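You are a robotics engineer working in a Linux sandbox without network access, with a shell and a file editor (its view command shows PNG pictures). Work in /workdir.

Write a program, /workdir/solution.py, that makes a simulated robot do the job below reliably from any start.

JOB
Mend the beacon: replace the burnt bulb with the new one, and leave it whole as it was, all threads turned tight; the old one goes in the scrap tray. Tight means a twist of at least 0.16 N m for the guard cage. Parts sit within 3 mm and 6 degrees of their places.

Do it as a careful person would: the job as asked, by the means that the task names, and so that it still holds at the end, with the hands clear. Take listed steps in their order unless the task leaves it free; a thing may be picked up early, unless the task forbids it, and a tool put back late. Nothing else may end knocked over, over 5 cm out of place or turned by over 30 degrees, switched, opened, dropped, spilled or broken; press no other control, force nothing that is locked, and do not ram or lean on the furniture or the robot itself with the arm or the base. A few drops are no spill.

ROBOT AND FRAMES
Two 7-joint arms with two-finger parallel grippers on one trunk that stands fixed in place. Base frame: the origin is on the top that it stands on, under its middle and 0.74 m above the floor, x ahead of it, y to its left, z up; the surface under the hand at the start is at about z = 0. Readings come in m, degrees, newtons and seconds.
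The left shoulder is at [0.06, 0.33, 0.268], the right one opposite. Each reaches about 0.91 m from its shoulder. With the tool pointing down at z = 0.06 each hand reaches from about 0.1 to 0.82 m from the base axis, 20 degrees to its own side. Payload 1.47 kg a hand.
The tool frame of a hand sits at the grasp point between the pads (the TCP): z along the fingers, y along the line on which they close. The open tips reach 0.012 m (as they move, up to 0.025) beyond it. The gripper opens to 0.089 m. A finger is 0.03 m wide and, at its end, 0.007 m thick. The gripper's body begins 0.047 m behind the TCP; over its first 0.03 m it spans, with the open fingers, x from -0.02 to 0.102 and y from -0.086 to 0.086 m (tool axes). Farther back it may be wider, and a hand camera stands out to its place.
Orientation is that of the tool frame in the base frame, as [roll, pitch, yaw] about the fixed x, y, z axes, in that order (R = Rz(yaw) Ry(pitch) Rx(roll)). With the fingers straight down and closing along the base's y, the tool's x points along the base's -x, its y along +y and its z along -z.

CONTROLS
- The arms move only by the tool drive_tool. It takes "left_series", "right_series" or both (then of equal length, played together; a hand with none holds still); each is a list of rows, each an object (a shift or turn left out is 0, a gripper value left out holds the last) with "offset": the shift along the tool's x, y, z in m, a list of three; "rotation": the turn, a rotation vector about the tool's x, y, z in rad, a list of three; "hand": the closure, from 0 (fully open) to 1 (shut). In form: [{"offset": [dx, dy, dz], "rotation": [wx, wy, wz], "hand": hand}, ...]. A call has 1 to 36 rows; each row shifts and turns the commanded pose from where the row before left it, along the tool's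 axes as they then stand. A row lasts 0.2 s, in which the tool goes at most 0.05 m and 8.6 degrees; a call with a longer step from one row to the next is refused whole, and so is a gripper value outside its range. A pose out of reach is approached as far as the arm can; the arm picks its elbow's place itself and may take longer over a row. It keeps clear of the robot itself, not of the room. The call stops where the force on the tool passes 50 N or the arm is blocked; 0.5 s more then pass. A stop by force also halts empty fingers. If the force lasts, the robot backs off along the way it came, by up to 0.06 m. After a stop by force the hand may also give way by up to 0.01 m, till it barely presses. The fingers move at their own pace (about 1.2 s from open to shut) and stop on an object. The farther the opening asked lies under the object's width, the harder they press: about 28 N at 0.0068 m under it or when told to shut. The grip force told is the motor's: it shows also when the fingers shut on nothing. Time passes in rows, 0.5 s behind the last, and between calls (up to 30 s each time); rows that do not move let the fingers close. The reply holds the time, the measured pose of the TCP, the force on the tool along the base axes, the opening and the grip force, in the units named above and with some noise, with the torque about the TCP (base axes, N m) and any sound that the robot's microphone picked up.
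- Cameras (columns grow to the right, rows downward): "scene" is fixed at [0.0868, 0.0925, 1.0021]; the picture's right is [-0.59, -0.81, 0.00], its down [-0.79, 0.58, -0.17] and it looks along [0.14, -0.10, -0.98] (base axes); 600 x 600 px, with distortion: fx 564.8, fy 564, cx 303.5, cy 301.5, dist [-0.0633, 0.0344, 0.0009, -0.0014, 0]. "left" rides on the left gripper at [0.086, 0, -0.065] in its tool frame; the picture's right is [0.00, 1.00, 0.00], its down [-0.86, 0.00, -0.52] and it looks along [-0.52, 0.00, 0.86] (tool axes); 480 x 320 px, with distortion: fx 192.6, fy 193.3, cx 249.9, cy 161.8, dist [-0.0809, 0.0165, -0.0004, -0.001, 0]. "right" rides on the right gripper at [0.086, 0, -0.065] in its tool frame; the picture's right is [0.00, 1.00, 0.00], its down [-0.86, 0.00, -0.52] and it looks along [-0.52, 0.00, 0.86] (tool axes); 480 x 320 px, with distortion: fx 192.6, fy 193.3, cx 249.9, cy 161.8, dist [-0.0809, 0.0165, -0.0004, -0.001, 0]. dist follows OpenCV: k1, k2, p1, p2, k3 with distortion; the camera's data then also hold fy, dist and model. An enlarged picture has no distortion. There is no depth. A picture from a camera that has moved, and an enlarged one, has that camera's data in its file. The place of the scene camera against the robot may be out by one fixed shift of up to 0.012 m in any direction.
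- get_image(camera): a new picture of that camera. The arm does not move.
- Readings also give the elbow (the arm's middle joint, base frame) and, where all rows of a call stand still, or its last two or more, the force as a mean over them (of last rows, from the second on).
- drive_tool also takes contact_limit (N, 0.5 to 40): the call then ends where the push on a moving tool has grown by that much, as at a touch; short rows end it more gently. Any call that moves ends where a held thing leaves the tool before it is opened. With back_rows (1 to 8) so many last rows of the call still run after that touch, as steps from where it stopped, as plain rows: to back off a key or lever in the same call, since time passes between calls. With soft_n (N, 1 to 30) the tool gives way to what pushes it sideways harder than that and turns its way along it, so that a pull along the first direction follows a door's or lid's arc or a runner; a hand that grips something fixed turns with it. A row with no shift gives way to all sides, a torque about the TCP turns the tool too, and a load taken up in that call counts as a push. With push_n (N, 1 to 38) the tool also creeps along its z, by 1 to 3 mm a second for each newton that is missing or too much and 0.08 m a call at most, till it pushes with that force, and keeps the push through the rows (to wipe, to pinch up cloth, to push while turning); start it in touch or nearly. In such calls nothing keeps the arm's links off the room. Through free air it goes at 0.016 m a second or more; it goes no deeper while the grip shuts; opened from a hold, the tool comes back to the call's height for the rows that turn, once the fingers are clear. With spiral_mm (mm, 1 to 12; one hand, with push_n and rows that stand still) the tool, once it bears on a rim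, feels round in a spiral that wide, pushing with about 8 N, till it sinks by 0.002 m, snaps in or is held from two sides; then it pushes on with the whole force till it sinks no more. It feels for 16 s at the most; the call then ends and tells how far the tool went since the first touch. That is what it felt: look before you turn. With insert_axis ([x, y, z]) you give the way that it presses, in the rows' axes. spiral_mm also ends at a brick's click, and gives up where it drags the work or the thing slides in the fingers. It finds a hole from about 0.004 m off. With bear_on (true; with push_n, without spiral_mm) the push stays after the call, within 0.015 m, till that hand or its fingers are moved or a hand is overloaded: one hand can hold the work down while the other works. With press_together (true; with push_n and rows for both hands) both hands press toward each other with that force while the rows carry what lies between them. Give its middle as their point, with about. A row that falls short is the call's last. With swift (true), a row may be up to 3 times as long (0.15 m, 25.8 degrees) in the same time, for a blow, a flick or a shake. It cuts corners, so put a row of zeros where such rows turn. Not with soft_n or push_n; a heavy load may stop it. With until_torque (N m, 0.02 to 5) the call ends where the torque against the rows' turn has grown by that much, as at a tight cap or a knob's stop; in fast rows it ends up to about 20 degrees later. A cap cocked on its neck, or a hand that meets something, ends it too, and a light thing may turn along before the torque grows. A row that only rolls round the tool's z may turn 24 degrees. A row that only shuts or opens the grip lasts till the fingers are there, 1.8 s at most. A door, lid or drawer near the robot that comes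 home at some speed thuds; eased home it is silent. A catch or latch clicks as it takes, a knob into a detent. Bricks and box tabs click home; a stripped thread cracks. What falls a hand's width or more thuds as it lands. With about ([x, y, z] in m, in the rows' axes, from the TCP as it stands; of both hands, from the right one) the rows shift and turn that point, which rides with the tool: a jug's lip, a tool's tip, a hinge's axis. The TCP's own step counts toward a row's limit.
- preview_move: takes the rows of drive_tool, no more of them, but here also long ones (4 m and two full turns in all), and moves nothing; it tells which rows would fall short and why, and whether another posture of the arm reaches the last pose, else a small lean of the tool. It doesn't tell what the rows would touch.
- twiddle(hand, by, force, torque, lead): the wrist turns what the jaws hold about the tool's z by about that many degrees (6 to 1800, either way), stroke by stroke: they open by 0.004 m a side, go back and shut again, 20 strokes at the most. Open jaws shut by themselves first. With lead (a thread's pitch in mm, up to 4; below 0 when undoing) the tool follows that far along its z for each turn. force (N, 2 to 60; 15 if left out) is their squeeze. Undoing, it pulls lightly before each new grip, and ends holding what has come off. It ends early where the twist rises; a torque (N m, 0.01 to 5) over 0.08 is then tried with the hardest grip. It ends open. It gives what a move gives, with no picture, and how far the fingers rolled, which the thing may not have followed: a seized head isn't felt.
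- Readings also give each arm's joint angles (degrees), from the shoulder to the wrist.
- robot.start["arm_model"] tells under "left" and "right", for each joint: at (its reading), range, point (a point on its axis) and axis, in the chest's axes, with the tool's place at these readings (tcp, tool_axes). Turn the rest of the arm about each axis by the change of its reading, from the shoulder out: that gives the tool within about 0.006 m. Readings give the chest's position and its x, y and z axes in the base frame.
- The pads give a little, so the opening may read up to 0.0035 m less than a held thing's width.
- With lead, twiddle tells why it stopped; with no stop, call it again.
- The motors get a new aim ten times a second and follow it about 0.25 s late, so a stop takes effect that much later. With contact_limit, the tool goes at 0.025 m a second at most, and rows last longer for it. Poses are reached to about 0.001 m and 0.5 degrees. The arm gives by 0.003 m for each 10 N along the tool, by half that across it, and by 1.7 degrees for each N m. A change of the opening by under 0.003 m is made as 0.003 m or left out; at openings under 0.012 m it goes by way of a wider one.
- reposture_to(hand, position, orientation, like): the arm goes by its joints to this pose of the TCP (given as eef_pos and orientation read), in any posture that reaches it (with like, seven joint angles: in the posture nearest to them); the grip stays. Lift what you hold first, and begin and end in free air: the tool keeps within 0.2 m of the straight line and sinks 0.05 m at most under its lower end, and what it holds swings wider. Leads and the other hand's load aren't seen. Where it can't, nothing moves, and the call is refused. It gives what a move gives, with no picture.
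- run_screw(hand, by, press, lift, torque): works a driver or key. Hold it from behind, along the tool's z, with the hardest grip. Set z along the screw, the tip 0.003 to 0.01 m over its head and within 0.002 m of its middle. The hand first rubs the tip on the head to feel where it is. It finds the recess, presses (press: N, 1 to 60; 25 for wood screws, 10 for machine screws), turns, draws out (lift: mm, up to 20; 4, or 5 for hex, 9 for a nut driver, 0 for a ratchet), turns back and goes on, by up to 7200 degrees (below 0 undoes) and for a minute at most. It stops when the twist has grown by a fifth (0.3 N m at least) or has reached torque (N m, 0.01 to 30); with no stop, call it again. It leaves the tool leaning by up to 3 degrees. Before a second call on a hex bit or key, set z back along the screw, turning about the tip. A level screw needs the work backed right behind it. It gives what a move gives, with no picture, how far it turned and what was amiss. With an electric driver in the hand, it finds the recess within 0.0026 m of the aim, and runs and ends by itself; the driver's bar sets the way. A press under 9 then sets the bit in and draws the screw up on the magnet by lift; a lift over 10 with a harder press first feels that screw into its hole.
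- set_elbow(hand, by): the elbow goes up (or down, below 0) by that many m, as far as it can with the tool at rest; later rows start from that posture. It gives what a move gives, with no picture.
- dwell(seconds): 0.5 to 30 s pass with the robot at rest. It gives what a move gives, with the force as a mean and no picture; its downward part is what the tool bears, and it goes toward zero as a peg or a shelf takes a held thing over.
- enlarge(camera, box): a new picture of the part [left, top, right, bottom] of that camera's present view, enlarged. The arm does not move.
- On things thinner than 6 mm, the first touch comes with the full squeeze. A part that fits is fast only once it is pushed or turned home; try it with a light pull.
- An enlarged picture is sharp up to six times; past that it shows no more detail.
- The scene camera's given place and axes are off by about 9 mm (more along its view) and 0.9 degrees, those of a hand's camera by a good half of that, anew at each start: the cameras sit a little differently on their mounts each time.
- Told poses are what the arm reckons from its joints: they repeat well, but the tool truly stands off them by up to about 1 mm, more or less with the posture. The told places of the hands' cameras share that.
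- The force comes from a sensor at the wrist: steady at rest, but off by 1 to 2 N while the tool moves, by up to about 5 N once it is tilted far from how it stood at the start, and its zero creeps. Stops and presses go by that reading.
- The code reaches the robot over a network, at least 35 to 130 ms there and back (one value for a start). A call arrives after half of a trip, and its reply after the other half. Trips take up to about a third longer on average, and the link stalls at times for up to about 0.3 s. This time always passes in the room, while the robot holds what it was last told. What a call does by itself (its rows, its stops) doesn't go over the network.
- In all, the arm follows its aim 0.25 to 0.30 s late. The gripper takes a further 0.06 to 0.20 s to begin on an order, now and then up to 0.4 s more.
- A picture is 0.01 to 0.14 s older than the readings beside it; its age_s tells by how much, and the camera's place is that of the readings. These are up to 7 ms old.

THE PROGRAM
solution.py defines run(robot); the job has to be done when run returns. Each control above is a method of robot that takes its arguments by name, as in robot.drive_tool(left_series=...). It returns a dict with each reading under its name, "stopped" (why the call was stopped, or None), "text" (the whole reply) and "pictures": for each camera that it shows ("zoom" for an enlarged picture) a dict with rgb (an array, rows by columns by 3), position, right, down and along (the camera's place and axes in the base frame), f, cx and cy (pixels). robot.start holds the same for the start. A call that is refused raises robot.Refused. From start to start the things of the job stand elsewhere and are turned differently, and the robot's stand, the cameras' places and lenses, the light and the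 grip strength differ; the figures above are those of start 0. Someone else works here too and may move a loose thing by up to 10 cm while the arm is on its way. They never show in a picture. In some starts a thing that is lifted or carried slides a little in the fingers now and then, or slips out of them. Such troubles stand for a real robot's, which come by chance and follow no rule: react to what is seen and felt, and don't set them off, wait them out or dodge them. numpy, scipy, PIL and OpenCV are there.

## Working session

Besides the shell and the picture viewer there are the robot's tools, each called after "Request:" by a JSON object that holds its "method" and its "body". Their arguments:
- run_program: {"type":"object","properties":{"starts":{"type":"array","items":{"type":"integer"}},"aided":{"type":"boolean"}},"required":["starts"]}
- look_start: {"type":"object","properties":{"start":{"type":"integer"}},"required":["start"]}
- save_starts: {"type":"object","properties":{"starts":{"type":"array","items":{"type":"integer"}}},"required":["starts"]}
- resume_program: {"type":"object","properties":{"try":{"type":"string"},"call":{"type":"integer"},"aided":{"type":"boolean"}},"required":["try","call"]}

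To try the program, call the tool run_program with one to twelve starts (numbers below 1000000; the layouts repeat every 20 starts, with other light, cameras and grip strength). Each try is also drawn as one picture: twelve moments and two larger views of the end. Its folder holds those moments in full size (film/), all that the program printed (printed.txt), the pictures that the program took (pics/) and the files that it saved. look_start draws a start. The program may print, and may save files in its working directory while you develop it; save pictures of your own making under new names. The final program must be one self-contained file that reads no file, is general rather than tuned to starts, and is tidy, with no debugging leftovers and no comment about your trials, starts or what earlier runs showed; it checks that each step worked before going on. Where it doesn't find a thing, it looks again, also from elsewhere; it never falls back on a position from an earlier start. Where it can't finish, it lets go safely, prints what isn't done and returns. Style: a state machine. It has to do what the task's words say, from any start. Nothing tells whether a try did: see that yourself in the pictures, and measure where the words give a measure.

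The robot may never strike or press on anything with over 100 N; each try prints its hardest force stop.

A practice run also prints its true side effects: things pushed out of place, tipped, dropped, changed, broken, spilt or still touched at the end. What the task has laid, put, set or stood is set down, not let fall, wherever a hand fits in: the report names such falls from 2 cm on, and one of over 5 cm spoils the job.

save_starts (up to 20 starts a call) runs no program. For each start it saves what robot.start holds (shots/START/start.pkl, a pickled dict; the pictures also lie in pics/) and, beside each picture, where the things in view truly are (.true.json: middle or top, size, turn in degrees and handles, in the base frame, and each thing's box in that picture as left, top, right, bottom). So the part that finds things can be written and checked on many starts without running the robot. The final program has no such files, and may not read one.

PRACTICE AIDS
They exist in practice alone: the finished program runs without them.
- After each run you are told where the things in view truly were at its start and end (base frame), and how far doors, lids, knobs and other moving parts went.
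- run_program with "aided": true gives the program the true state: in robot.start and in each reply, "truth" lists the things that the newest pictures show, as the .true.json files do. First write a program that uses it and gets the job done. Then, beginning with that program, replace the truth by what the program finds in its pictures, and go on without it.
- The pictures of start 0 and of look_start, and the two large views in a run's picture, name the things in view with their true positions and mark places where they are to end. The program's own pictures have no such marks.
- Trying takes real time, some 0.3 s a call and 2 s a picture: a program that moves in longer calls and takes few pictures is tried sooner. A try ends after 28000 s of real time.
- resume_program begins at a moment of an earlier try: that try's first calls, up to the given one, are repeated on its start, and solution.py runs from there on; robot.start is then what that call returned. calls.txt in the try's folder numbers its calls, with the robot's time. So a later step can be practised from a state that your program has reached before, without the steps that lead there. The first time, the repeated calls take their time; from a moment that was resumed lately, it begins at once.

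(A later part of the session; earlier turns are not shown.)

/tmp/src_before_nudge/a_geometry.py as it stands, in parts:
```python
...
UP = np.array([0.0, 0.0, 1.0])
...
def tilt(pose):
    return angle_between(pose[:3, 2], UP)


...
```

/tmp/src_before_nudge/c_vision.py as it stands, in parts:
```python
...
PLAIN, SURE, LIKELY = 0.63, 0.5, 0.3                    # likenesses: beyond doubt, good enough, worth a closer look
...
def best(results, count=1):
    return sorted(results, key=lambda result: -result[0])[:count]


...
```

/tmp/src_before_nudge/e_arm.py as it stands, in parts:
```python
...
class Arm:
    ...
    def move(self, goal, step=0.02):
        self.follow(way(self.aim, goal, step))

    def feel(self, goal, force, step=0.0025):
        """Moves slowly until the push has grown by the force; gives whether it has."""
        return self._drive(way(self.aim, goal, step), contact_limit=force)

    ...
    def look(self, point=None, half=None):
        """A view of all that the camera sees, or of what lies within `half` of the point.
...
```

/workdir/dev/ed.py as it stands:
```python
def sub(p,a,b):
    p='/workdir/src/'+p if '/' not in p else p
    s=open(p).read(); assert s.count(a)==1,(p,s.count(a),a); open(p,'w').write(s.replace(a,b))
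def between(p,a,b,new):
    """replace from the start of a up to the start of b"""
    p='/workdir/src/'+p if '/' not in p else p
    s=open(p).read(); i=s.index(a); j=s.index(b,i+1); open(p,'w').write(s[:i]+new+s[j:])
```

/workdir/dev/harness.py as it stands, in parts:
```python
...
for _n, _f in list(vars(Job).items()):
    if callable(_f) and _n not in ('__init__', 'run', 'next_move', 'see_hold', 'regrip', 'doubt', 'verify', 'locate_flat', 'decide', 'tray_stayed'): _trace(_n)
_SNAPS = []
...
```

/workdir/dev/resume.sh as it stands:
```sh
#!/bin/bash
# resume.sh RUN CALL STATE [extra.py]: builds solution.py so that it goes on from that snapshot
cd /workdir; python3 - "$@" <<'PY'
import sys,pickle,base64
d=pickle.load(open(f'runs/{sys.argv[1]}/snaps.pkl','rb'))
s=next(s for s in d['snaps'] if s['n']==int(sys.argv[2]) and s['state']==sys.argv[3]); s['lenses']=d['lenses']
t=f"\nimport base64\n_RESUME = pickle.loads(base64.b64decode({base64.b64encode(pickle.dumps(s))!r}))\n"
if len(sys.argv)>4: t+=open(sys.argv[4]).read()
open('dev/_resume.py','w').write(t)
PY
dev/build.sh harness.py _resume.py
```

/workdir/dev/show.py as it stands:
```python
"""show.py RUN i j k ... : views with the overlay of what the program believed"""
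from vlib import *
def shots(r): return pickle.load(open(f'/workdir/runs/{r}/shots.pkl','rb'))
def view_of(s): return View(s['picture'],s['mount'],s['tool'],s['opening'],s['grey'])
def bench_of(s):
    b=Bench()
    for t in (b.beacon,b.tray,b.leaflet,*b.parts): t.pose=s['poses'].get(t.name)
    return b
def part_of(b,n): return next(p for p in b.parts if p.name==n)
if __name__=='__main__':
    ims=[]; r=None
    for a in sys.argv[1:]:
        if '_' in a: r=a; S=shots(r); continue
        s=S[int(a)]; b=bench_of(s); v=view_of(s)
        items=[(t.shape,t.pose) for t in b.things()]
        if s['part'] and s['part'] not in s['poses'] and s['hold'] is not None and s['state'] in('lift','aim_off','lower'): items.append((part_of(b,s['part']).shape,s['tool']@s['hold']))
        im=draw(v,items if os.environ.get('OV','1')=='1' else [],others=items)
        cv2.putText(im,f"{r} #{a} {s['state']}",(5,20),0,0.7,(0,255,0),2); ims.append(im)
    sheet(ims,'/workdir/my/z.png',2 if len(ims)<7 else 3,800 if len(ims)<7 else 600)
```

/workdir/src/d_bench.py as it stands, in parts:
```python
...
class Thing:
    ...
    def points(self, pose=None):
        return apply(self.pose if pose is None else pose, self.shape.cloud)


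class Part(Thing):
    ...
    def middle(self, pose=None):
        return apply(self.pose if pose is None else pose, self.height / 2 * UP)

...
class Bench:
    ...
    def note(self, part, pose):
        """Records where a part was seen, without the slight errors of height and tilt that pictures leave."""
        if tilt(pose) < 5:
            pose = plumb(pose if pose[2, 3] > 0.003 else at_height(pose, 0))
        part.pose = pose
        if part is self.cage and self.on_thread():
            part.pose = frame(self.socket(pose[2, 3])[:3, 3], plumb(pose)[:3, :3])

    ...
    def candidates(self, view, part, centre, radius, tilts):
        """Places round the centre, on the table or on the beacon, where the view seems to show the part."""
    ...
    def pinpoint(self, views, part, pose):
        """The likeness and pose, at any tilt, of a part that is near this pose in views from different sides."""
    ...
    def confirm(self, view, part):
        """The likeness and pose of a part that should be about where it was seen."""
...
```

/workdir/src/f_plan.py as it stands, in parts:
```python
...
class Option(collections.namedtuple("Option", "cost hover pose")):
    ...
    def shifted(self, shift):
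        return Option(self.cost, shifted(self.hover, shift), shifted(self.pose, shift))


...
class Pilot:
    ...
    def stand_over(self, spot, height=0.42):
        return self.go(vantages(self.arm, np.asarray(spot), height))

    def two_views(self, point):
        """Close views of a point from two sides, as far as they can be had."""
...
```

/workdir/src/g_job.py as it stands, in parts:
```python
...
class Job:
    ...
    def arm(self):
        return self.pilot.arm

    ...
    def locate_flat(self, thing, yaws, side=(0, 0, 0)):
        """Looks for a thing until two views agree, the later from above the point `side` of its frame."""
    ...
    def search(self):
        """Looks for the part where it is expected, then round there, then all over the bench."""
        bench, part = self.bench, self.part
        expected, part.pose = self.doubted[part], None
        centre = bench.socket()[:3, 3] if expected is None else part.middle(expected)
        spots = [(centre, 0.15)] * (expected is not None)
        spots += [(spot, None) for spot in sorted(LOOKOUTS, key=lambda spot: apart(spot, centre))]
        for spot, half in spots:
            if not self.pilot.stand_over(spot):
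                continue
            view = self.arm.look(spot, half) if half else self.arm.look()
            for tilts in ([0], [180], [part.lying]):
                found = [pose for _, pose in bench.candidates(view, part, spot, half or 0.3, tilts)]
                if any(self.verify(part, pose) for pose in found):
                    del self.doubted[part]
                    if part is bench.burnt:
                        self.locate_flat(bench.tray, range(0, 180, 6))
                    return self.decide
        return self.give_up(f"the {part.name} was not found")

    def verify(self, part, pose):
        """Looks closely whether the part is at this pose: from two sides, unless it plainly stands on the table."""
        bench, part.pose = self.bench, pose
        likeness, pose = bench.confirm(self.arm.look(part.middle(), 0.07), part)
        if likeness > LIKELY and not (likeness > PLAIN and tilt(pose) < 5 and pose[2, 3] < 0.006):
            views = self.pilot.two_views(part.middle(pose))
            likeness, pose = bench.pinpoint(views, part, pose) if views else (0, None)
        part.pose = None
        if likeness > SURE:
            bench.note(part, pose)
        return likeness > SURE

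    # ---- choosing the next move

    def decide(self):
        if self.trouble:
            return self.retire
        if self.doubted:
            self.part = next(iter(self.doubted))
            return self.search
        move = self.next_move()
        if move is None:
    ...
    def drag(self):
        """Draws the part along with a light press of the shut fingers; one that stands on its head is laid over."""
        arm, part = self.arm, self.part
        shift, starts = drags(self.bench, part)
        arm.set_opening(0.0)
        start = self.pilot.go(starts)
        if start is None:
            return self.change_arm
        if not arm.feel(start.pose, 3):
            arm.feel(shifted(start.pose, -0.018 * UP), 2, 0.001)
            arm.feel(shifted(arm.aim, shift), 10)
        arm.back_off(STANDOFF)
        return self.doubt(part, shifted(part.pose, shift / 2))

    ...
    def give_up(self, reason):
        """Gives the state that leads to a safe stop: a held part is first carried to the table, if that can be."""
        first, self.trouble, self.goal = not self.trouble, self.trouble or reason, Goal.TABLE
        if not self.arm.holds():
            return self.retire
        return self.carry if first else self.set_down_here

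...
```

```bash
cd /workdir; grep -vE "dwell" runs/029_start58/log.txt | cut -c1-200 | head -120
```

```text
[229    0.0] APPROACH dome SOCKET left elbow (44.2 365.0 562.9)
[230  442.8] MAKE_ROOM dome SOCKET left elbow (44.2 365.0 562.9)
[230  442.8] DRAG dome SOCKET left elbow (44.2 365.0 562.9)
[234  452.9]    l 17 {'contact_limit': 3} p=(276.5 -34.7 80.8) F=[0.1, 0.0, 0.3] Tz=-0.02 w=0.0 j7=-101.2 e=0.55  
[235  455.3]    l 18 {'contact_limit': 2} p=(276.5 -35.2 74.5) F=[0.1, 0.3, 1.0] Tz=-0.03 w=0.0 j7=-101.3 e=0.55 stopped in row 9 (left hand): the force on the too 
[236  459.9]    l 20 {'contact_limit': 10} p=(228.9 -51.9 74.5) F=[0.0, 0.0, 0.3] Tz=-0.02 w=0.0 j7=-94.1 e=0.56  
[237  462.3] SEARCH dome SOCKET left elbow (74.1 299.0 564.1)
[241  466.4]   candidates #0 0.7s dome [0] 0.48 (273.3 -22.0 37.6) tilt 1.0 yaw -0 ERR (12.3 21.0 12.6) true tilt 90 yaw -25.0 | 0.44 (357.7 -84.4 37.6) tilt 0.7 yaw 0 ERR (96.7 -41.4 12.6) true tilt 
[242  466.4]   confirm #1 0.2s dome 0.29 (273.7 -21.1 37.6) tilt 1.5 yaw -1 ERR (12.7 21.9 12.6) true tilt 90 yaw -25.0
[243  466.4]   confirm #2 0.1s dome 0.37 (357.3 -84.1 37.6) tilt 1.0 yaw 0 ERR (96.3 -41.1 12.6) true tilt 90 yaw -25.0
[249  476.1]   pinpoint #4 20.8s dome 0.39 (352.5 -102.3 38.4) tilt 117.0 yaw 90 ERR (91.5 -59.3 13.4) true tilt 90 yaw -25.0
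[250  476.1]   confirm #5 0.1s dome 0.14 (342.2 -167.1 37.5) tilt 0.1 yaw -0 ERR (81.2 -124.1 12.5) true tilt 90 yaw -25.0
[250  476.1]   candidates #5 0.6s dome [180] 0.45 (273.4 -22.5 37.5) tilt 179.2 yaw -180 ERR (12.4 20.5 12.5) true tilt 90 yaw -25.0 | 0.41 (353.9 -84.0 37.4) tilt 179.0 yaw -180 ERR (92.9 -41.0 12.4)
[251  476.1]   confirm #6 0.1s dome 0.32 (259.5 -47.9 37.4) tilt 179.0 yaw -180 ERR (-1.5 -4.9 12.4) true tilt 90 yaw -25.0
[257  505.4]   pinpoint #8 24.0s dome 0.66 (261.6 -43.2 23.0) tilt 92.0 yaw 53 ERR (0.6 -0.2 -2.0) true tilt 90 yaw -25.0
[257  505.4] APPROACH dome SOCKET left elbow (82.2 292.8 562.9)
[258  531.4] MAKE_ROOM dome SOCKET left elbow (82.2 292.8 562.9)
[258  531.4] DRAG dome SOCKET left elbow (82.2 292.8 562.9)
[262  539.8]    l 16 {'contact_limit': 3} p=(276.9 -27.4 81.1) F=[0.2, 0.3, 0.5] Tz=-0.01 w=0.0 j7=-102.3 e=0.56  
[263  542.2]    l 18 {'contact_limit': 2} p=(277.2 -27.7 74.4) F=[0.0, 0.4, 0.9] Tz=-0.01 w=0.0 j7=-102.7 e=0.55 stopped in row 9 (left hand): the force on the too 
[264  546.8]    l 20 {'contact_limit': 10} p=(229.6 -44.6 74.4) F=[0.3, 0.2, 0.7] Tz=-0.01 w=0.0 j7=-95.0 e=0.56  
[265  549.2] SEARCH dome SOCKET left elbow (76.0 306.0 564.0)
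[268  552.3]   candidates #9 0.7s dome [0] 0.43 (355.7 -84.0 37.5) tilt 0.8 yaw 0 ERR (94.7 -41.0 12.5) true tilt 90 yaw -25.0 | 0.43 (322.0 -155.0 37.4) tilt 0.8 yaw 0 ERR (61.0 -112.0 12.4) true til
[269  552.3]   confirm #10 0.1s dome 0.41 (357.2 -84.0 37.6) tilt 0.9 yaw -0 ERR (96.2 -41.0 12.6) true tilt 90 yaw -25.0
[275  561.2]   pinpoint #12 22.2s dome 0.41 (350.2 -103.8 41.5) tilt 116.9 yaw 90 ERR (89.2 -60.8 16.5) true tilt 90 yaw -25.0
[276  561.2]   confirm #13 0.1s dome 0.10 (345.9 -167.2 37.4) tilt 0.8 yaw 0 ERR (84.9 -124.2 12.4) true tilt 90 yaw -25.0
[277  561.2]   confirm #14 0.1s dome 0.15 (339.5 -88.5 37.6) tilt 1.2 yaw 0 ERR (78.5 -45.5 12.6) true tilt 90 yaw -25.0
[277  561.2]   candidates #14 0.5s dome [180] 0.36 (320.7 -84.1 37.5) tilt 179.0 yaw -180 ERR (59.7 -41.1 12.5) true tilt 90 yaw -25.0 | 0.31 (270.5 -56.0 37.5) tilt 179.6 yaw 180 ERR (9.5 -13.0 12.5)
[278  561.2]   confirm #15 0.1s dome 0.27 (296.9 -68.4 37.5) tilt 179.1 yaw -180 ERR (35.9 -25.4 12.5) true tilt 90 yaw -25.0
[279  561.2]   confirm #16 0.1s dome 0.26 (289.8 -57.9 37.5) tilt 179.7 yaw 180 ERR (28.8 -14.9 12.5) true tilt 90 yaw -25.0
[280  561.2]   confirm #17 0.1s dome 0.09 (336.0 -164.4 37.6) tilt 179.2 yaw 180 ERR (75.0 -121.4 12.6) true tilt 90 yaw -25.0
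[280  561.2]   candidates #17 3.6s dome [90] 0.67 (369.2 -96.0 26.0) tilt 89.4 yaw -90 ERR (108.2 -53.0 1.0) true tilt 90 yaw -25.0 | 0.54 (320.3 -96.1 26.0) tilt 89.4 yaw -90 ERR (59.3 -53.1 1.0) tru
[281  561.2]   confirm #18 0.1s dome 0.27 (385.5 -114.9 26.0) tilt 89.5 yaw -90 ERR (124.5 -71.9 1.0) true tilt 90 yaw -25.0
[282  561.2]   confirm #19 0.1s dome 0.34 (320.4 -105.9 25.9) tilt 89.5 yaw -89 ERR (59.4 -62.9 0.9) true tilt 90 yaw -25.0
[288  597.3]   pinpoint #21 21.5s dome 0.35 (323.6 -93.8 4.7) tilt 83.0 yaw -90 ERR (62.6 -50.8 -20.3) true tilt 90 yaw -25.0
[289  597.3]   confirm #22 0.1s dome 0.32 (348.1 -150.3 26.0) tilt 89.7 yaw 0 ERR (87.1 -107.3 1.0) true tilt 90 yaw -25.0
[295  625.9]   pinpoint #24 24.9s dome 0.44 (328.8 -164.5 10.8) tilt 88.6 yaw 90 ERR (67.8 -121.5 -14.2) true tilt 90 yaw -25.0
[299  657.4]   candidates #25 1.5s dome [0] 0.46 (265.4 -52.0 37.5) tilt 1.7 yaw -0 ERR (4.4 -9.0 12.5) true tilt 90 yaw -25.0 | 0.45 (254.2 -50.8 37.5) tilt 0.3 yaw 0 ERR (-6.8 -7.8 12.5) true tilt 9
[300  657.4]   confirm #26 0.2s dome 0.26 (266.6 -51.5 37.4) tilt 1.8 yaw -0 ERR (5.6 -8.5 12.4) true tilt 90 yaw -25.0
[301  657.4]   confirm #27 0.1s dome 0.32 (253.9 -49.9 37.6) tilt 1.3 yaw -0 ERR (-7.1 -6.9 12.6) true tilt 90 yaw -25.0
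[307  668.0]   pinpoint #29 37.8s dome 0.81 (262.0 -43.9 23.8) tilt 89.3 yaw -113 ERR (1.0 -0.9 -1.2) true tilt 90 yaw -25.0
[307  668.0] APPROACH dome SOCKET left elbow (79.1 292.0 562.9)
[308  700.1] MAKE_ROOM dome SOCKET left elbow (79.1 292.0 562.9)
[308  700.1] DRAG dome SOCKET left elbow (79.1 292.0 562.9)
[312  710.3]    l 17 {'contact_limit': 3} p=(272.5 -34.6 81.1) F=[0.2, 0.0, 0.3] Tz=-0.02 w=0.0 j7=80.3 e=0.56  
[313  712.8]    l 18 {'contact_limit': 2} p=(272.7 -34.7 74.5) F=[0.1, -0.2, 1.0] Tz=-0.01 w=0.0 j7=80.4 e=0.55 stopped in row 10 (left hand): the force on the to 
[314  717.5]    l 20 {'contact_limit': 10} p=(225.7 -51.5 74.4) F=[0.1, 0.1, 0.4] Tz=-0.03 w=0.0 j7=87.4 e=0.56  
[315  719.9] SEARCH dome SOCKET left elbow (70.0 300.0 564.0)
[318  726.7]   candidates #30 0.6s dome [0] 0.41 (320.9 -154.3 37.5) tilt 0.3 yaw 0 ERR (59.9 -111.3 12.5) true tilt 90 yaw -25.0 | 0.37 (272.1 -54.3 37.5) tilt 2.1 yaw -0 ERR (11.1 -11.3 12.5) true t
[319  726.7]   confirm #31 0.1s dome 0.30 (315.8 -157.1 37.5) tilt 0.7 yaw 0 ERR (54.8 -114.1 12.5) true tilt 90 yaw -25.0
[320  726.7]   confirm #32 0.1s dome 0.46 (271.7 -54.0 37.5) tilt 2.8 yaw -0 ERR (10.7 -11.0 12.5) true tilt 90 yaw -25.0
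[326  736.2]   pinpoint #34 36.5s dome 0.72 (261.8 -43.6 23.3) tilt 90.9 yaw 68 ERR (0.8 -0.6 -1.7) true tilt 90 yaw -25.0
[326  736.2] APPROACH dome SOCKET left elbow (86.0 284.0 560.9)
[327  768.1] MAKE_ROOM dome SOCKET left elbow (86.0 284.0 560.9)
[327  768.1] DRAG dome SOCKET left elbow (86.0 284.0 560.9)
[331  778.0]    l 17 {'contact_limit': 3} p=(273.7 -34.3 80.3) F=[0.1, -0.2, 0.7] Tz=-0.02 w=0.0 j7=79.4 e=0.56  
[334  782.5]    l 17 {'contact_limit': 2} p=(273.5 -34.5 74.5) F=[0.0, 0.0, 1.1] Tz=-0.02 w=0.0 j7=79.4 e=0.55 stopped in row 9 (left hand): the force on the too 
[335  787.1]    l 20 {'contact_limit': 10} p=(226.3 -51.7 74.6) F=[0.1, -0.3, 0.6] Tz=-0.01 w=0.0 j7=86.6 e=0.56  
[336  789.5] SEARCH dome SOCKET left elbow (72.0 300.0 564.0)
[339  796.4]   candidates #35 0.5s dome [0] 0.45 (269.6 -61.3 37.5) tilt 0.8 yaw -0 ERR (8.6 -18.3 12.5) true tilt 90 yaw -25.0 | 0.43 (353.9 -83.8 37.4) tilt 0.8 yaw 0 ERR (92.9 -40.8 12.4) true tilt
[340  796.4]   confirm #36 0.1s dome 0.31 (257.3 -48.2 37.5) tilt 0.8 yaw -0 ERR (-3.7 -5.2 12.5) true tilt 90 yaw -25.0
[346  805.3]   pinpoint #38 33.2s dome 0.78 (262.1 -43.9 23.8) tilt 89.0 yaw -138 ERR (1.1 -0.9 -1.2) true tilt 90 yaw -25.0
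[346  805.3] APPROACH dome SOCKET left elbow (80.0 294.1 563.1)
[347  837.1] MAKE_ROOM dome SOCKET left elbow (80.0 294.1 563.1)
[347  837.1] DRAG dome SOCKET left elbow (80.0 294.1 563.1)
[351  847.1]    l 17 {'contact_limit': 3} p=(272.3 -35.1 80.5) F=[-0.1, 0.1, 1.0] Tz=-0.02 w=0.0 j7=79.5 e=0.56  
[352  849.4]    l 18 {'contact_limit': 2} p=(272.5 -35.4 74.4) F=[-0.1, 0.2, 1.3] Tz=-0.02 w=0.0 j7=79.4 e=0.55 stopped in row 9 (left hand): the force on the too 
[353  854.0]    l 20 {'contact_limit': 10} p=(225.1 -52.1 74.6) F=[0.0, -0.1, 0.9] Tz=-0.03 w=0.0 j7=86.6 e=0.56  
[354  856.5] SEARCH dome SOCKET left elbow (73.2 300.0 563.9)
[358  864.5]   candidates #39 0.8s dome [0] 0.46 (321.8 -155.1 37.4) tilt 0.9 yaw 0 ERR (60.8 -112.1 12.4) true tilt 90 yaw -25.0 | 0.43 (257.7 -52.6 37.4) tilt 0.0 yaw 0 ERR (-3.3 -9.6 12.4) true til
[359  864.5]   confirm #40 0.1s dome 0.28 (315.6 -156.8 37.4) tilt 1.2 yaw 0 ERR (54.6 -113.8 12.4) true tilt 90 yaw -25.0
[360  864.5]   confirm #41 0.1s dome 0.36 (256.9 -48.1 37.4) tilt 0.0 yaw 0 ERR (-4.1 -5.1 12.4) true tilt 90 yaw -25.0
[366  873.8]   pinpoint #43 29.2s dome 0.69 (261.6 -43.4 22.9) tilt 91.6 yaw 68 ERR (0.6 -0.4 -2.1) true tilt 90 yaw -25.0
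[366  873.8] APPROACH dome SOCKET left elbow (80.2 294.0 562.9)
[367  905.1] MAKE_ROOM dome SOCKET left elbow (80.2 294.0 562.9)
[367  905.1] DRAG dome SOCKET left elbow (80.2 294.0 562.9)
[371  914.8]    l 17 {'contact_limit': 3} p=(274.4 -29.3 80.4) F=[-0.1, -0.2, 0.8] Tz=-0.02 w=0.0 j7=78.6 e=0.56  
[372  917.1]    l 18 {'contact_limit': 2} p=(274.7 -29.7 74.6) F=[-0.2, 0.2, 1.1] Tz=-0.02 w=0.0 j7=78.5 e=0.56 stopped in row 9 (left hand): the force on the too 
[373  921.7]    l 20 {'contact_limit': 10} p=(226.8 -46.4 74.3) F=[-0.4, 0.1, 0.8] Tz=-0.02 w=0.0 j7=85.8 e=0.56  
[374  924.1] SEARCH dome SOCKET left elbow (70.9 304.2 564.2)
[378  932.0]   candidates #44 0.3s dome [0] 0.54 (271.4 -54.6 37.5) tilt 2.6 yaw 1 ERR (10.4 -11.6 12.5) true tilt 90 yaw -25.0 | 0.40 (321.7 -154.5 37.4) tilt 0.6 yaw -0 ERR (60.7 -111.5 12.4) true t
[379  932.0]   confirm #45 0.1s dome 0.45 (260.3 -49.1 37.5) tilt 2.7 yaw -1 ERR (-0.7 -6.1 12.5) true tilt 90 yaw -25.0
[385  940.6]   pinpoint #47 26.8s dome 0.76 (261.8 -43.5 23.3) tilt 90.6 yaw 69 ERR (0.8 -0.5 -1.7) true tilt 90 yaw -25.0
[385  940.6] APPROACH dome SOCKET left elbow (81.8 290.0 562.2)
[386  969.5] MAKE_ROOM dome SOCKET left elbow (81.8 290.0 562.2)
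[386  969.5] DRAG dome SOCKET left elbow (81.8 290.0 562.2)
[390  979.0]    l 17 {'contact_limit': 3} p=(273.4 -34.4 81.1) F=[-0.3, 0.1, 0.7] Tz=-0.01 w=0.0 j7=79.3 e=0.56  
[391  981.3]    l 18 {'contact_limit': 2} p=(273.4 -35.0 74.4) F=[-0.2, 0.2, 0.7] Tz=-0.01 w=0.0 j7=79.2 e=0.55 stopped in row 9 (left hand): the force on the too 
[392  985.9]    l 20 {'contact_limit': 10} p=(225.8 -52.0 74.4) F=[-0.1, 0.0, 0.6] Tz=-0.01 w=0.0 j7=86.6 e=0.55  
[393  988.3] SEARCH dome SOCKET left elbow (73.0 301.1 563.9)
[396  995.2]   candidates #48 0.6s dome [0] 0.40 (354.3 -84.2 37.4) tilt 0.6 yaw -0 ERR (93.3 -41.2 12.4) true tilt 90 yaw -25.0 | 0.37 (319.9 -154.1 37.6) tilt 1.8 yaw -0 ERR (58.9 -111.1 12.6) true 
[397  995.2]   confirm #49 0.1s dome 0.40 (357.2 -84.1 37.4) tilt 0.6 yaw -0 ERR (96.2 -41.1 12.4) true tilt 90 yaw -25.0
[403 1003.8]   pinpoint #51 19.1s dome 0.41 (353.5 -105.2 44.4) tilt 117.1 yaw 90 ERR (92.5 -62.2 19.4) true tilt 90 yaw -25.0
[404 1003.8]   confirm #52 0.1s dome 0.16 (341.9 -167.3 37.5) tilt 1.8 yaw -0 ERR (80.9 -124.3 12.5) true tilt 90 yaw -25.0
[405 1003.8]   confirm #53 0.1s dome 0.48 (246.6 -49.7 37.5) tilt 0.6 yaw -0 ERR (-14.4 -6.7 12.5) true tilt 90 yaw -25.0
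[411 1030.8]   pinpoint #55 22.3s dome 0.72 (261.6 -43.3 22.5) tilt 91.1 yaw 80 ERR (0.6 -0.3 -2.5) true tilt 90 yaw -25.0
[411 1030.8] APPROACH dome SOCKET left elbow (83.9 300.0 563.0)
[412 1055.4] MAKE_ROOM dome SOCKET left elbow (83.9 300.0 563.0)
[412 1055.4] DRAG dome SOCKET left elbow (83.9 300.0 563.0)
[416 1063.9]    l 17 {'contact_limit': 3} p=(274.1 -32.8 79.4) F=[-0.2, 0.3, 0.4] Tz=-0.03 w=0.0 j7=-104.8 e=0.55  
[417 1066.0]    l 18 {'contact_limit': 2} p=(274.6 -33.5 74.3) F=[-0.4, 0.3, 1.1] Tz=-0.02 w=0.0 j7=-105.3 e=0.55 stopped in row 8 (left hand): the force on the too 
[418 1070.7]    l 20 {'contact_limit': 10} p=(227.1 -49.7 74.3) F=[0.1, -0.1, 0.8] Tz=-0.03 w=0.0 j7=-97.3 e=0.56  
[419 1073.1] SEARCH dome SOCKET left elbow (81.0 305.2 564.0)
[422 1076.0]   candidates #56 0.5s dome [0] 0.42 (328.5 -154.0 37.5) tilt 0.2 yaw 0 ERR (67.5 -111.0 12.5) true tilt 90 yaw -25.0 | 0.41 (358.3 -84.2 37.6) tilt 0.2 yaw 0 ERR (97.3 -41.2 12.6) true ti
[423 1076.0]   confirm #57 0.1s dome 0.21 (306.5 -168.2 37.5) tilt 0.1 yaw 0 ERR (45.5 -125.2 12.5) true tilt 90 yaw -25.0
[424 1076.0]   confirm #58 0.1s dome 0.38 (357.6 -83.9 37.7) tilt 0.5 yaw 0 ERR (96.6 -40.9 12.7) true tilt 90 yaw -25.0
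[430 1084.8]   pinpoint #60 20.1s dome 0.30 (338.1 -92.8 35.6) tilt 121.2 yaw 180 ERR (77.1 -49.8 10.6) true tilt 90 yaw -25.0
[431 1084.8]   confirm #61 0.1s dome 0.26 (251.6 -39.0 37.5) tilt 0.4 yaw 0 ERR (-9.4 4.0 12.5) true tilt 90 yaw -25.0
[431 1084.8]   candidates #61 0.7s dome [180] 0.46 (268.3 -33.1 37.5) tilt 179.2 yaw -180 ERR (7.3 9.9 12.5) true tilt 90 yaw -25.0 | 0.34 (351.8 -81.0 37.6) tilt 179.9 yaw 180 ERR (90.8 -38.0 12.6) t
[432 1084.8]   confirm #62 0.2s dome 0.45 (255.8 -26.1 37.5) tilt 179.4 yaw -180 ERR (-5.2 16.9 12.5) true tilt 90 yaw -25.0
[438 1114.0]   pinpoint #64 24.2s dome 0.78 (261.6 -44.4 24.0) tilt 88.2 yaw -116 ERR (0.6 -1.4 -1.0) true tilt 90 yaw -25.0
[438 1114.0] APPROACH dome SOCKET left elbow (94.1 322.1 563.9)
[439 1140.5] MAKE_ROOM dome SOCKET left elbow (94.1 322.1 563.9)
[439 1140.5] DRAG dome SOCKET left elbow (94.1 322.1 563.9)
[443 1148.8]    l 17 {'contact_limit': 3} p=(270.6 -40.2 81.7) F=[0.0, 0.4, 1.0] Tz=-0.02 w=0.0 j7=73.1 e=0.55  
[444 1151.1]    l 18 {'contact_limit': 2} p=(270.1 -39.9 74.6) F=[-0.1, 0.2, 1.0] Tz=-0.02 w=0.0 j7=71.9 e=0.55 stopped in row 9 (left hand): the force on the too 
[445 1155.7]    l 20 {'contact_limit': 10} p=(222.9 -56.7 74.4) F=[-0.1, 0.4, 0.7] Tz=-0.03 w=0.0 j7=80.4 e=0.55  
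[446 1158.1] SEARCH dome SOCKET left elbow (88.0 303.9 562.8)
[449 1164.9]   candidates #65 0.7s dome [0] 0.42 (359.7 -86.2 37.3) tilt 1.0 yaw -0 ERR (98.7 -43.2 12.3) true tilt 90 yaw -25.0 | 0.40 (322.8 -155.0 37.4) tilt 0.5 yaw -0 ERR (61.8 -112.0 12.4) true 
[450 1164.9]   confirm #66 0.1s dome 0.42 (359.3 -85.1 37.2) tilt 1.0 yaw 0 ERR (98.3 -42.1 12.2) true tilt 90 yaw -25.0
```

```bash
cd /workdir/dev; python3 - <<'E'
from ed import *
sub('g_job.py','''            arm.feel(shifted(start.pose, -0.018 * UP), 2, 0.001)
            arm.feel(shifted(arm.aim, shift), 10)
''','''            arm.feel(shifted(start.pose, -0.018 * UP), 2, 0.001)
            arm.move(shifted(arm.aim, -0.002 * UP))
            arm.feel(shifted(arm.aim, shift), 12)
''')
between('g_job.py','''        for spot, half in spots:
''','''    # ---- choosing the next move''','''        for spot, half in spots:
            likeness, pose = 0, None
            for sighting in self.sightings(part, spot, half, expected) if self.pilot.stand_over(spot) else []:
                likeness, pose = best([(likeness, pose), sighting])[0]
                if likeness > PLAIN:
                    break
            if likeness > SURE:
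                bench.note(part, pose)
                del self.doubted[part]
                if part is bench.burnt:
                    self.locate_flat(bench.tray, range(0, 180, 6))
                return self.decide
        return self.give_up(f"the {part.name} was not found")

    def sightings(self, part, spot, half, expected):
        """Yields the likeness and pose of each thing near the spot that may be the part."""
        view = self.arm.look(spot, half) if half else self.arm.look()
        if half and part.points(expected)[:, 2].min() < 0.02:
            yield self.verify(part, expected)
        for tilts in ([0], [part.lying], [180]):
            for _, pose in self.bench.candidates(view, part, spot, half or 0.3, tilts):
                yield self.verify(part, pose)

    def verify(self, part, pose):
        """Looks closely at what may be the part: from two sides, unless it plainly stands on the table."""
        bench, part.pose = self.bench, pose
        likeness, pose = bench.confirm(self.arm.look(part.middle(), 0.07), part)
        if likeness > LIKELY and not (likeness > PLAIN and tilt(pose) < 5 and pose[2, 3] < 0.006):
            views = self.pilot.two_views(part.middle(pose))
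            likeness, pose = bench.pinpoint(views, part, pose) if views else (0, pose)
        part.pose = None
        return likeness * (part.points(pose)[:, 2].min() > -0.007), pose

''')
sub('/workdir/dev/harness.py',"'verify', 'locate_flat'","'verify', 'sightings', 'locate_flat'")
E
cd ..; dev/resume.sh 027_start58 229 approach
```

```text
1770 lines
```

Request:
{"method": "resume_program", "body": {"try": "027_start58", "call": 229, "aided": true}}

```text
start 58: the program ran to its end; ended at 873 s after 320 calls; force stops 0; side effects: none; picture: runs/030_start58/film.png
truly, at the start (base frame, m): bulb middle [0.368, 0.265, 0.029], turned 105.0 degrees; beacon dome middle [0.34, 0.1, 0.095], turned -90.0 degrees; guard cage middle [0.34, 0.1, 0.106], turned -90.0 degrees; scrap tray top [0.35, -0.13, 0.004], turned -90.0 degrees; leaflet middle [0.562, 0.216, 0.133], turned -85.0 degrees; scrap tray middle [0.35, -0.13, 0.015], turned -90.0 degrees
truly, at the end (base frame, m): bulb middle [0.34, 0.1, 0.087], turned 90.0 degrees; holding collar middle [0.34, 0.1, 0.075], turned -91.0 degrees; beacon dome middle [0.201, -0.059, 0.026], turned -28.0 degrees; guard cage middle [0.179, 0.061, 0.048], turned -90.0 degrees
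Stopped, as the dome could not be placed. Not done: fit the dome, fit the guard cage, tighten the cage.
```

```bash
cd /workdir; grep -vE "dwell" runs/030_start58/log.txt | cut -c1-170 | head -90; cd dev; python3 show.py 030_start58 0 1 2 3 4 5
```

```text
[229    0.0] APPROACH dome SOCKET left elbow (44.0 364.9 563.0)
[230  442.7] MAKE_ROOM dome SOCKET left elbow (44.0 364.9 563.0)
[230  442.7] DRAG dome SOCKET left elbow (44.0 364.9 563.0)
[234  453.1]    l 17 {'contact_limit': 3} p=(275.8 -35.1 80.4) F=[0.2, -0.1, 0.4] Tz=-0.01 w=0.0 j7=-101.1 e=0.55  
[235  455.3]    l 18 {'contact_limit': 2} p=(276.0 -35.1 74.5) F=[0.1, 0.3, 1.0] Tz=-0.02 w=0.0 j7=-101.2 e=0.55 stopped in row 8 (left hand): the force on the too 
[238  460.4]    l 20 {'contact_limit': 12} p=(256.7 -43.0 75.5) F=[-0.2, -0.7, 3.2] Tz=-0.02 w=0.0 j7=-97.9 e=0.55 stopped in row 11 (left hand): the force on the to 
[240  463.9] SEARCH dome SOCKET left elbow (78.2 295.9 563.0)
[244  466.9]   confirm #1 0.1s dome 0.57 (259.1 -42.3 23.1) tilt 90.4 yaw 61 ERR (0.1 -0.3 -2.9) true tilt 90 yaw -25.0
[250  475.1]   pinpoint #3 0.4s dome 0.76 (259.1 -43.0 24.4) tilt 89.0 yaw -113 ERR (0.1 -1.0 -1.6) true tilt 90 yaw -25.0
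[250  475.1] APPROACH dome SOCKET left elbow (81.0 289.1 562.0)
[251  477.9] MAKE_ROOM dome SOCKET left elbow (81.0 289.1 562.0)
[251  477.9] DRAG dome SOCKET left elbow (81.0 289.1 562.0)
[255  488.1]    l 17 {'contact_limit': 3} p=(269.0 -31.8 81.8) F=[0.1, -0.2, 0.7] Tz=-0.02 w=0.0 j7=-86.3 e=0.56  
[256  490.5]    l 18 {'contact_limit': 2} p=(268.7 -32.0 75.0) F=[-0.2, -0.1, 1.0] Tz=-0.02 w=0.0 j7=-86.2 e=0.56 stopped in row 9 (left hand): the force on the too 
[259  497.5]    l 21 {'contact_limit': 12} p=(231.2 -56.3 77.7) F=[0.3, -0.1, 0.6] Tz=-0.03 w=0.0 j7=-78.9 e=0.55 stopped in row 21 (left hand): the force on the to 
[261  501.0] SEARCH dome SOCKET left elbow (72.0 295.9 564.0)
[265  504.0]   confirm #5 0.1s dome 0.54 (255.1 -41.0 24.2) tilt 89.0 yaw -113 ERR (0.1 -1.0 -1.8) true tilt 90 yaw -23.0
[271  512.1]   pinpoint #7 0.2s dome 0.75 (255.0 -40.9 24.0) tilt 90.8 yaw 66 ERR (0.0 -0.9 -2.0) true tilt 90 yaw -23.0
[271  512.1] APPROACH dome SOCKET left elbow (78.8 290.2 562.1)
[272  514.3] MAKE_ROOM dome SOCKET left elbow (78.8 290.2 562.1)
[273  514.3] APPROACH guard cage TABLE left elbow (78.8 290.2 562.1)
[277  518.3]   confirm #8 0.7s guard cage 0.72 (181.2 40.8 48.0) tilt 0.2 yaw -152 ERR (0.2 -0.2 -0.0) true tilt 0 yaw -92.0
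[279  520.6] DESCEND guard cage TABLE left elbow (5.8 407.1 550.2)
[280  524.4]    l 16 {'contact_limit': 5} p=(179.9 42.3 106.1) F=[0.1, 0.1, 0.4] Tz=-0.02 w=0.0543 j7=2.0 e=0.56  
[281  524.4]   between_jaws #9 0.1s guard cage 0.71 (181.1 40.7 48.1) tilt 0.2 yaw -152 ERR (0.1 -0.3 0.1) true tilt 0 yaw -92.0
[282  526.6] LIFT guard cage TABLE left elbow (28.0 365.8 562.2)
[283  528.5]    l 6 {'contact_limit': 12} p=(180.0 42.2 136.2) F=[-0.1, 0.2, -0.8] Tz=-0.02 w=0.0315 j7=1.6 e=0.56  
[284  528.5]   in_hand #10 0.4s guard cage 0.78 hold (1.0 -0.1 106.1) swing 0.0 | (181.4 40.6 78.3) tilt 0.1 yaw -152 ERR (0.4 -0.4 0.3) true tilt 0 yaw -92.0
[284  528.5] CARRY guard cage TABLE left elbow (17.1 384.9 557.1)
[286  532.7] AIM_OFF guard cage TABLE left elbow (-12.1 435.0 537.0)
[287  532.7]   in_hand #11 0.5s guard cage 0.77 hold (0.9 -0.1 106.0) swing 0.1 | (180.4 60.0 157.2) tilt 0.2 yaw -150 ERR (0.4 -0.0 0.2) true tilt 0 yaw -90.0
[287  532.7] LOWER guard cage TABLE left elbow (-12.1 435.0 537.0)
[289  542.5]    l 36 {'contact_limit': 3} p=(178.5 61.9 125.8) F=[0.2, 0.4, -1.0] Tz=-0.01 w=0.0315 j7=2.0 e=0.55  
[290  543.5]    l 2 {'contact_limit': 3} p=(178.6 61.8 120.8) F=[0.0, 0.2, -1.0] Tz=-0.01 w=0.0315 j7=2.0 e=0.55  
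[291  547.5]    l 24 {'contact_limit': 3} p=(178.6 61.9 106.5) F=[0.5, 0.1, 0.4] Tz=-0.02 w=0.0315 j7=2.0 e=0.56 stopped in row 17 (left hand): the force on the to 
[291  547.5] RELEASE guard cage TABLE left elbow (16.0 384.8 557.1)
[293  551.1] CHECK guard cage TABLE left elbow (-9.1 425.0 541.0)
[294  551.1]   confirm #12 0.5s guard cage 0.70 (180.0 60.4 47.8) tilt 0.2 yaw -150 ERR (1.0 -0.6 -0.2) true tilt 0 yaw -90.0
[294  551.1] APPROACH dome SOCKET left elbow (-9.1 425.0 541.0)
[295  553.1] MAKE_ROOM dome SOCKET left elbow (-9.1 425.0 541.0)
[295  553.1] DRAG dome SOCKET left elbow (-9.1 425.0 541.0)
[299  562.9]    l 17 {'contact_limit': 3} p=(265.7 -31.8 80.9) F=[0.1, 0.0, 0.6] Tz=-0.02 w=0.0 j7=82.0 e=0.56  
[301  566.4]    l 17 {'contact_limit': 2} p=(265.7 -32.2 74.4) F=[0.1, -0.1, 0.9] Tz=-0.01 w=0.0 j7=82.4 e=0.56 stopped in row 9 (left hand): the force on the too 
[304  571.4]    l 20 {'contact_limit': 12} p=(245.5 -39.1 74.6) F=[-0.2, 1.1, 3.6] Tz=-0.02 w=0.0 j7=85.2 e=0.56 stopped in row 11 (left hand): the force on the to 
[306  574.9] SEARCH dome SOCKET left elbow (66.0 299.0 563.8)
[310  581.7]   confirm #14 0.2s dome 0.50 (242.9 -35.5 23.6) tilt 92.2 yaw 66 ERR (0.9 -0.5 -1.4) true tilt 90 yaw -23.0
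[316  590.0]   pinpoint #16 0.3s dome 0.72 (242.6 -36.2 23.5) tilt 90.3 yaw 63 ERR (0.6 -1.2 -1.5) true tilt 90 yaw -23.0
[316  590.0] APPROACH dome SOCKET left elbow (69.8 297.8 563.8)
[320  595.6]   confirm #17 0.1s dome 0.82 (242.3 -35.7 23.5) tilt 90.7 yaw 64 ERR (0.3 -0.7 -1.5) true tilt 90 yaw -23.0
[323  598.6]   confirm #18 0.1s dome 0.78 (242.8 -34.7 24.1) tilt 90.9 yaw 65 ERR (0.8 0.3 -0.9) true tilt 90 yaw -23.0
[326  601.5]   confirm #19 0.1s dome 0.74 (243.0 -34.8 23.3) tilt 89.5 yaw -111 ERR (1.0 0.2 -1.7) true tilt 90 yaw -23.0
[328  603.2] DESCEND dome SOCKET left elbow (77.9 289.0 562.0)
[329  606.9]    l 15 {'contact_limit': 5} p=(239.7 -40.7 43.1) F=[0.2, 0.3, 0.6] Tz=-0.01 w=0.0733 j7=-46.3 e=0.55  
[330  606.9]   between_jaws #20 0.1s dome 0.72 (243.0 -35.7 24.1) tilt 90.9 yaw 66 ERR (1.0 -0.7 -0.9) true tilt 90 yaw -23.0
[331  609.1] LIFT dome SOCKET left elbow (113.0 247.1 549.0)
[332  610.9]    l 6 {'contact_limit': 12} p=(240.1 -40.7 73.3) F=[0.3, 0.1, -0.3] Tz=-0.02 w=0.0502 j7=-48.1 e=0.56  
[333  610.9]   in_hand #21 0.2s dome 0.71 hold (-45.1 0.0 18.7) swing 89.8 | (243.1 -34.6 54.3) tilt 89.5 yaw -84 ERR (1.1 0.4 -0.7) true tilt 90 yaw -23.0
[333  610.9] CARRY dome SOCKET left elbow (97.9 264.9 556.2)
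[335  616.8] AIM_OFF dome TABLE left elbow (65.0 297.1 564.1)
[336  616.8]   in_hand #22 0.1s dome 0.82 hold (-43.6 0.0 18.0) swing 90.5 | (199.5 -61.2 136.0) tilt 90.5 yaw 94 ERR (0.5 -1.2 0.0) true tilt 90 yaw -30.0
[336  616.8] LOWER dome TABLE left elbow (65.0 297.1 564.1)
[338  626.1]    l 36 {'contact_limit': 3} p=(197.2 -65.1 64.6) F=[0.2, 0.1, -0.3] Tz=-0.01 w=0.0502 j7=-46.5 e=0.55  
[339  627.1]    l 2 {'contact_limit': 3} p=(197.2 -65.3 59.4) F=[0.2, 0.0, -0.3] Tz=-0.01 w=0.0502 j7=-46.1 e=0.55  
[340  631.4]    l 24 {'contact_limit': 3} p=(197.0 -65.1 43.5) F=[0.1, 0.3, 0.7] Tz=-0.01 w=0.0502 j7=-44.9 e=0.55 stopped in row 18 (left hand): the force on the to 
[340  631.4] RELEASE dome TABLE left elbow (110.0 238.0 547.2)
[342  635.0] CHECK dome TABLE left elbow (77.0 280.9 560.9)
[343  635.0]   confirm #23 0.1s dome 0.69 (200.0 -60.2 24.4) tilt 89.8 yaw 168 ERR (1.0 -1.2 -0.6) true tilt 90 yaw -30.0
[343  635.0] APPROACH dome SOCKET left elbow (77.0 280.9 560.9)
[344  635.0]    preview: left hand would fall short: row 6, 8 (row 6: the arm would meet the other arm; short by 0.009 m and 5.0 degrees; another posture of the arm reach
[345  635.0]    preview: left hand would fall short: row 6, 8 (row 6: the arm would meet the other arm; short by 0.009 m and 5.0 degrees; another posture of the arm reach
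[346  635.0]    preview: left hand would fall short: row 6, 7 (row 6: the arm would meet the other arm; short by 0.009 m and 5.0 degrees; another posture of the arm reach
[347  635.0]    preview: left hand would fall short: row 6, 7 (row 6: the arm would meet the other arm; short by 0.009 m and 5.0 degrees; another posture of the arm reach
[348  635.0]    preview: left hand would fall short: row 6, 7 (row 6: the arm would meet the other arm; short by 0.009 m and 5.0 degrees; another posture of the arm reach
[349  635.0]    preview: left hand would fall short: row 10, 11, 12, 13, 14, 15, 16, 17, 18 (row 10: the arm would meet the other arm; short by 0.003 m and 8.0 degrees; n
[350  635.0]    preview: left hand would fall short: row 10, 11, 12, 13, 14, 15, 16, 17, 18 (row 10: the arm would meet the other arm; short by 0.003 m and 8.0 degrees; n
[351  635.0]    preview: left hand would fall short: row 10, 11, 12, 13, 14, 15, 16, 17, 18 (row 10: the arm would meet the other arm; short by 0.003 m and 8.0 degrees; n
[352  635.0]    preview: left hand would fall short: row 9, 10, 11, 12, 13, 14, 15, 16, 17, 18, 19, 20 (row 9: the arm would meet the other arm; short by 0.004 m and 9.0 
[353  635.0]    preview: left hand would fall short: row 10, 11, 12, 13, 14, 15, 16, 17, 18 (row 10: the arm would meet the other arm; short by 0.003 m and 8.0 degrees; n
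[354  635.0]    preview: left hand would fall short: row 9, 10, 11, 12, 13, 14, 15, 16, 17, 18, 19, 20 (row 9: the arm would meet the other arm; short by 0.004 m and 9.0 
[355  635.0]    preview: left hand would fall short: row 10, 11, 12, 13, 14, 15, 16, 17, 18 (row 10: the arm would meet the other arm; short by 0.003 m and 8.0 degrees; n
[355  635.0] MAKE_ROOM dome SOCKET left elbow (77.0 280.9 560.9)
[355  635.0] DRAG dome SOCKET left elbow (77.0 280.9 560.9)
[359  644.9]    l 17 {'contact_limit': 3} p=(208.8 -48.0 81.1) F=[0.1, 0.1, 0.6] Tz=-0.01 w=0.0 j7=-64.0 e=0.56  
[360  647.3]    l 18 {'contact_limit': 2} p=(209.0 -48.5 74.5) F=[0.1, 0.3, 1.0] Tz=-0.01 w=0.0 j7=-63.5 e=0.56 stopped in row 9 (left hand): the force on the too 
[363  654.2]    l 20 {'contact_limit': 12} p=(181.1 -81.9 78.2) F=[0.2, 0.0, 0.5] Tz=-0.01 w=0.0 j7=-56.1 e=0.55 stopped in row 19 (left hand): the force on the to 
[366  658.7] SEARCH dome SOCKET left elbow (66.0 290.0 562.9)
[370  661.8]   confirm #25 0.1s dome 0.59 (200.8 -60.0 24.1) tilt 90.1 yaw 137 ERR (0.8 -1.0 -1.9) true tilt 90 yaw -29.0
[376  670.0]   pinpoint #27 0.1s dome 0.75 (200.4 -60.0 23.8) tilt 90.3 yaw 119 ERR (0.4 -1.0 -2.2) true tilt 90 yaw -29.0
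[376  670.0] APPROACH dome SOCKET left elbow (67.2 291.9 562.9)
[378  672.1]    preview: left hand would fall short: row 12, 13, 15 (row 12: the arm would meet the other arm; short by 0.005 m and 6.0 degrees; no clear posture reaches 
```

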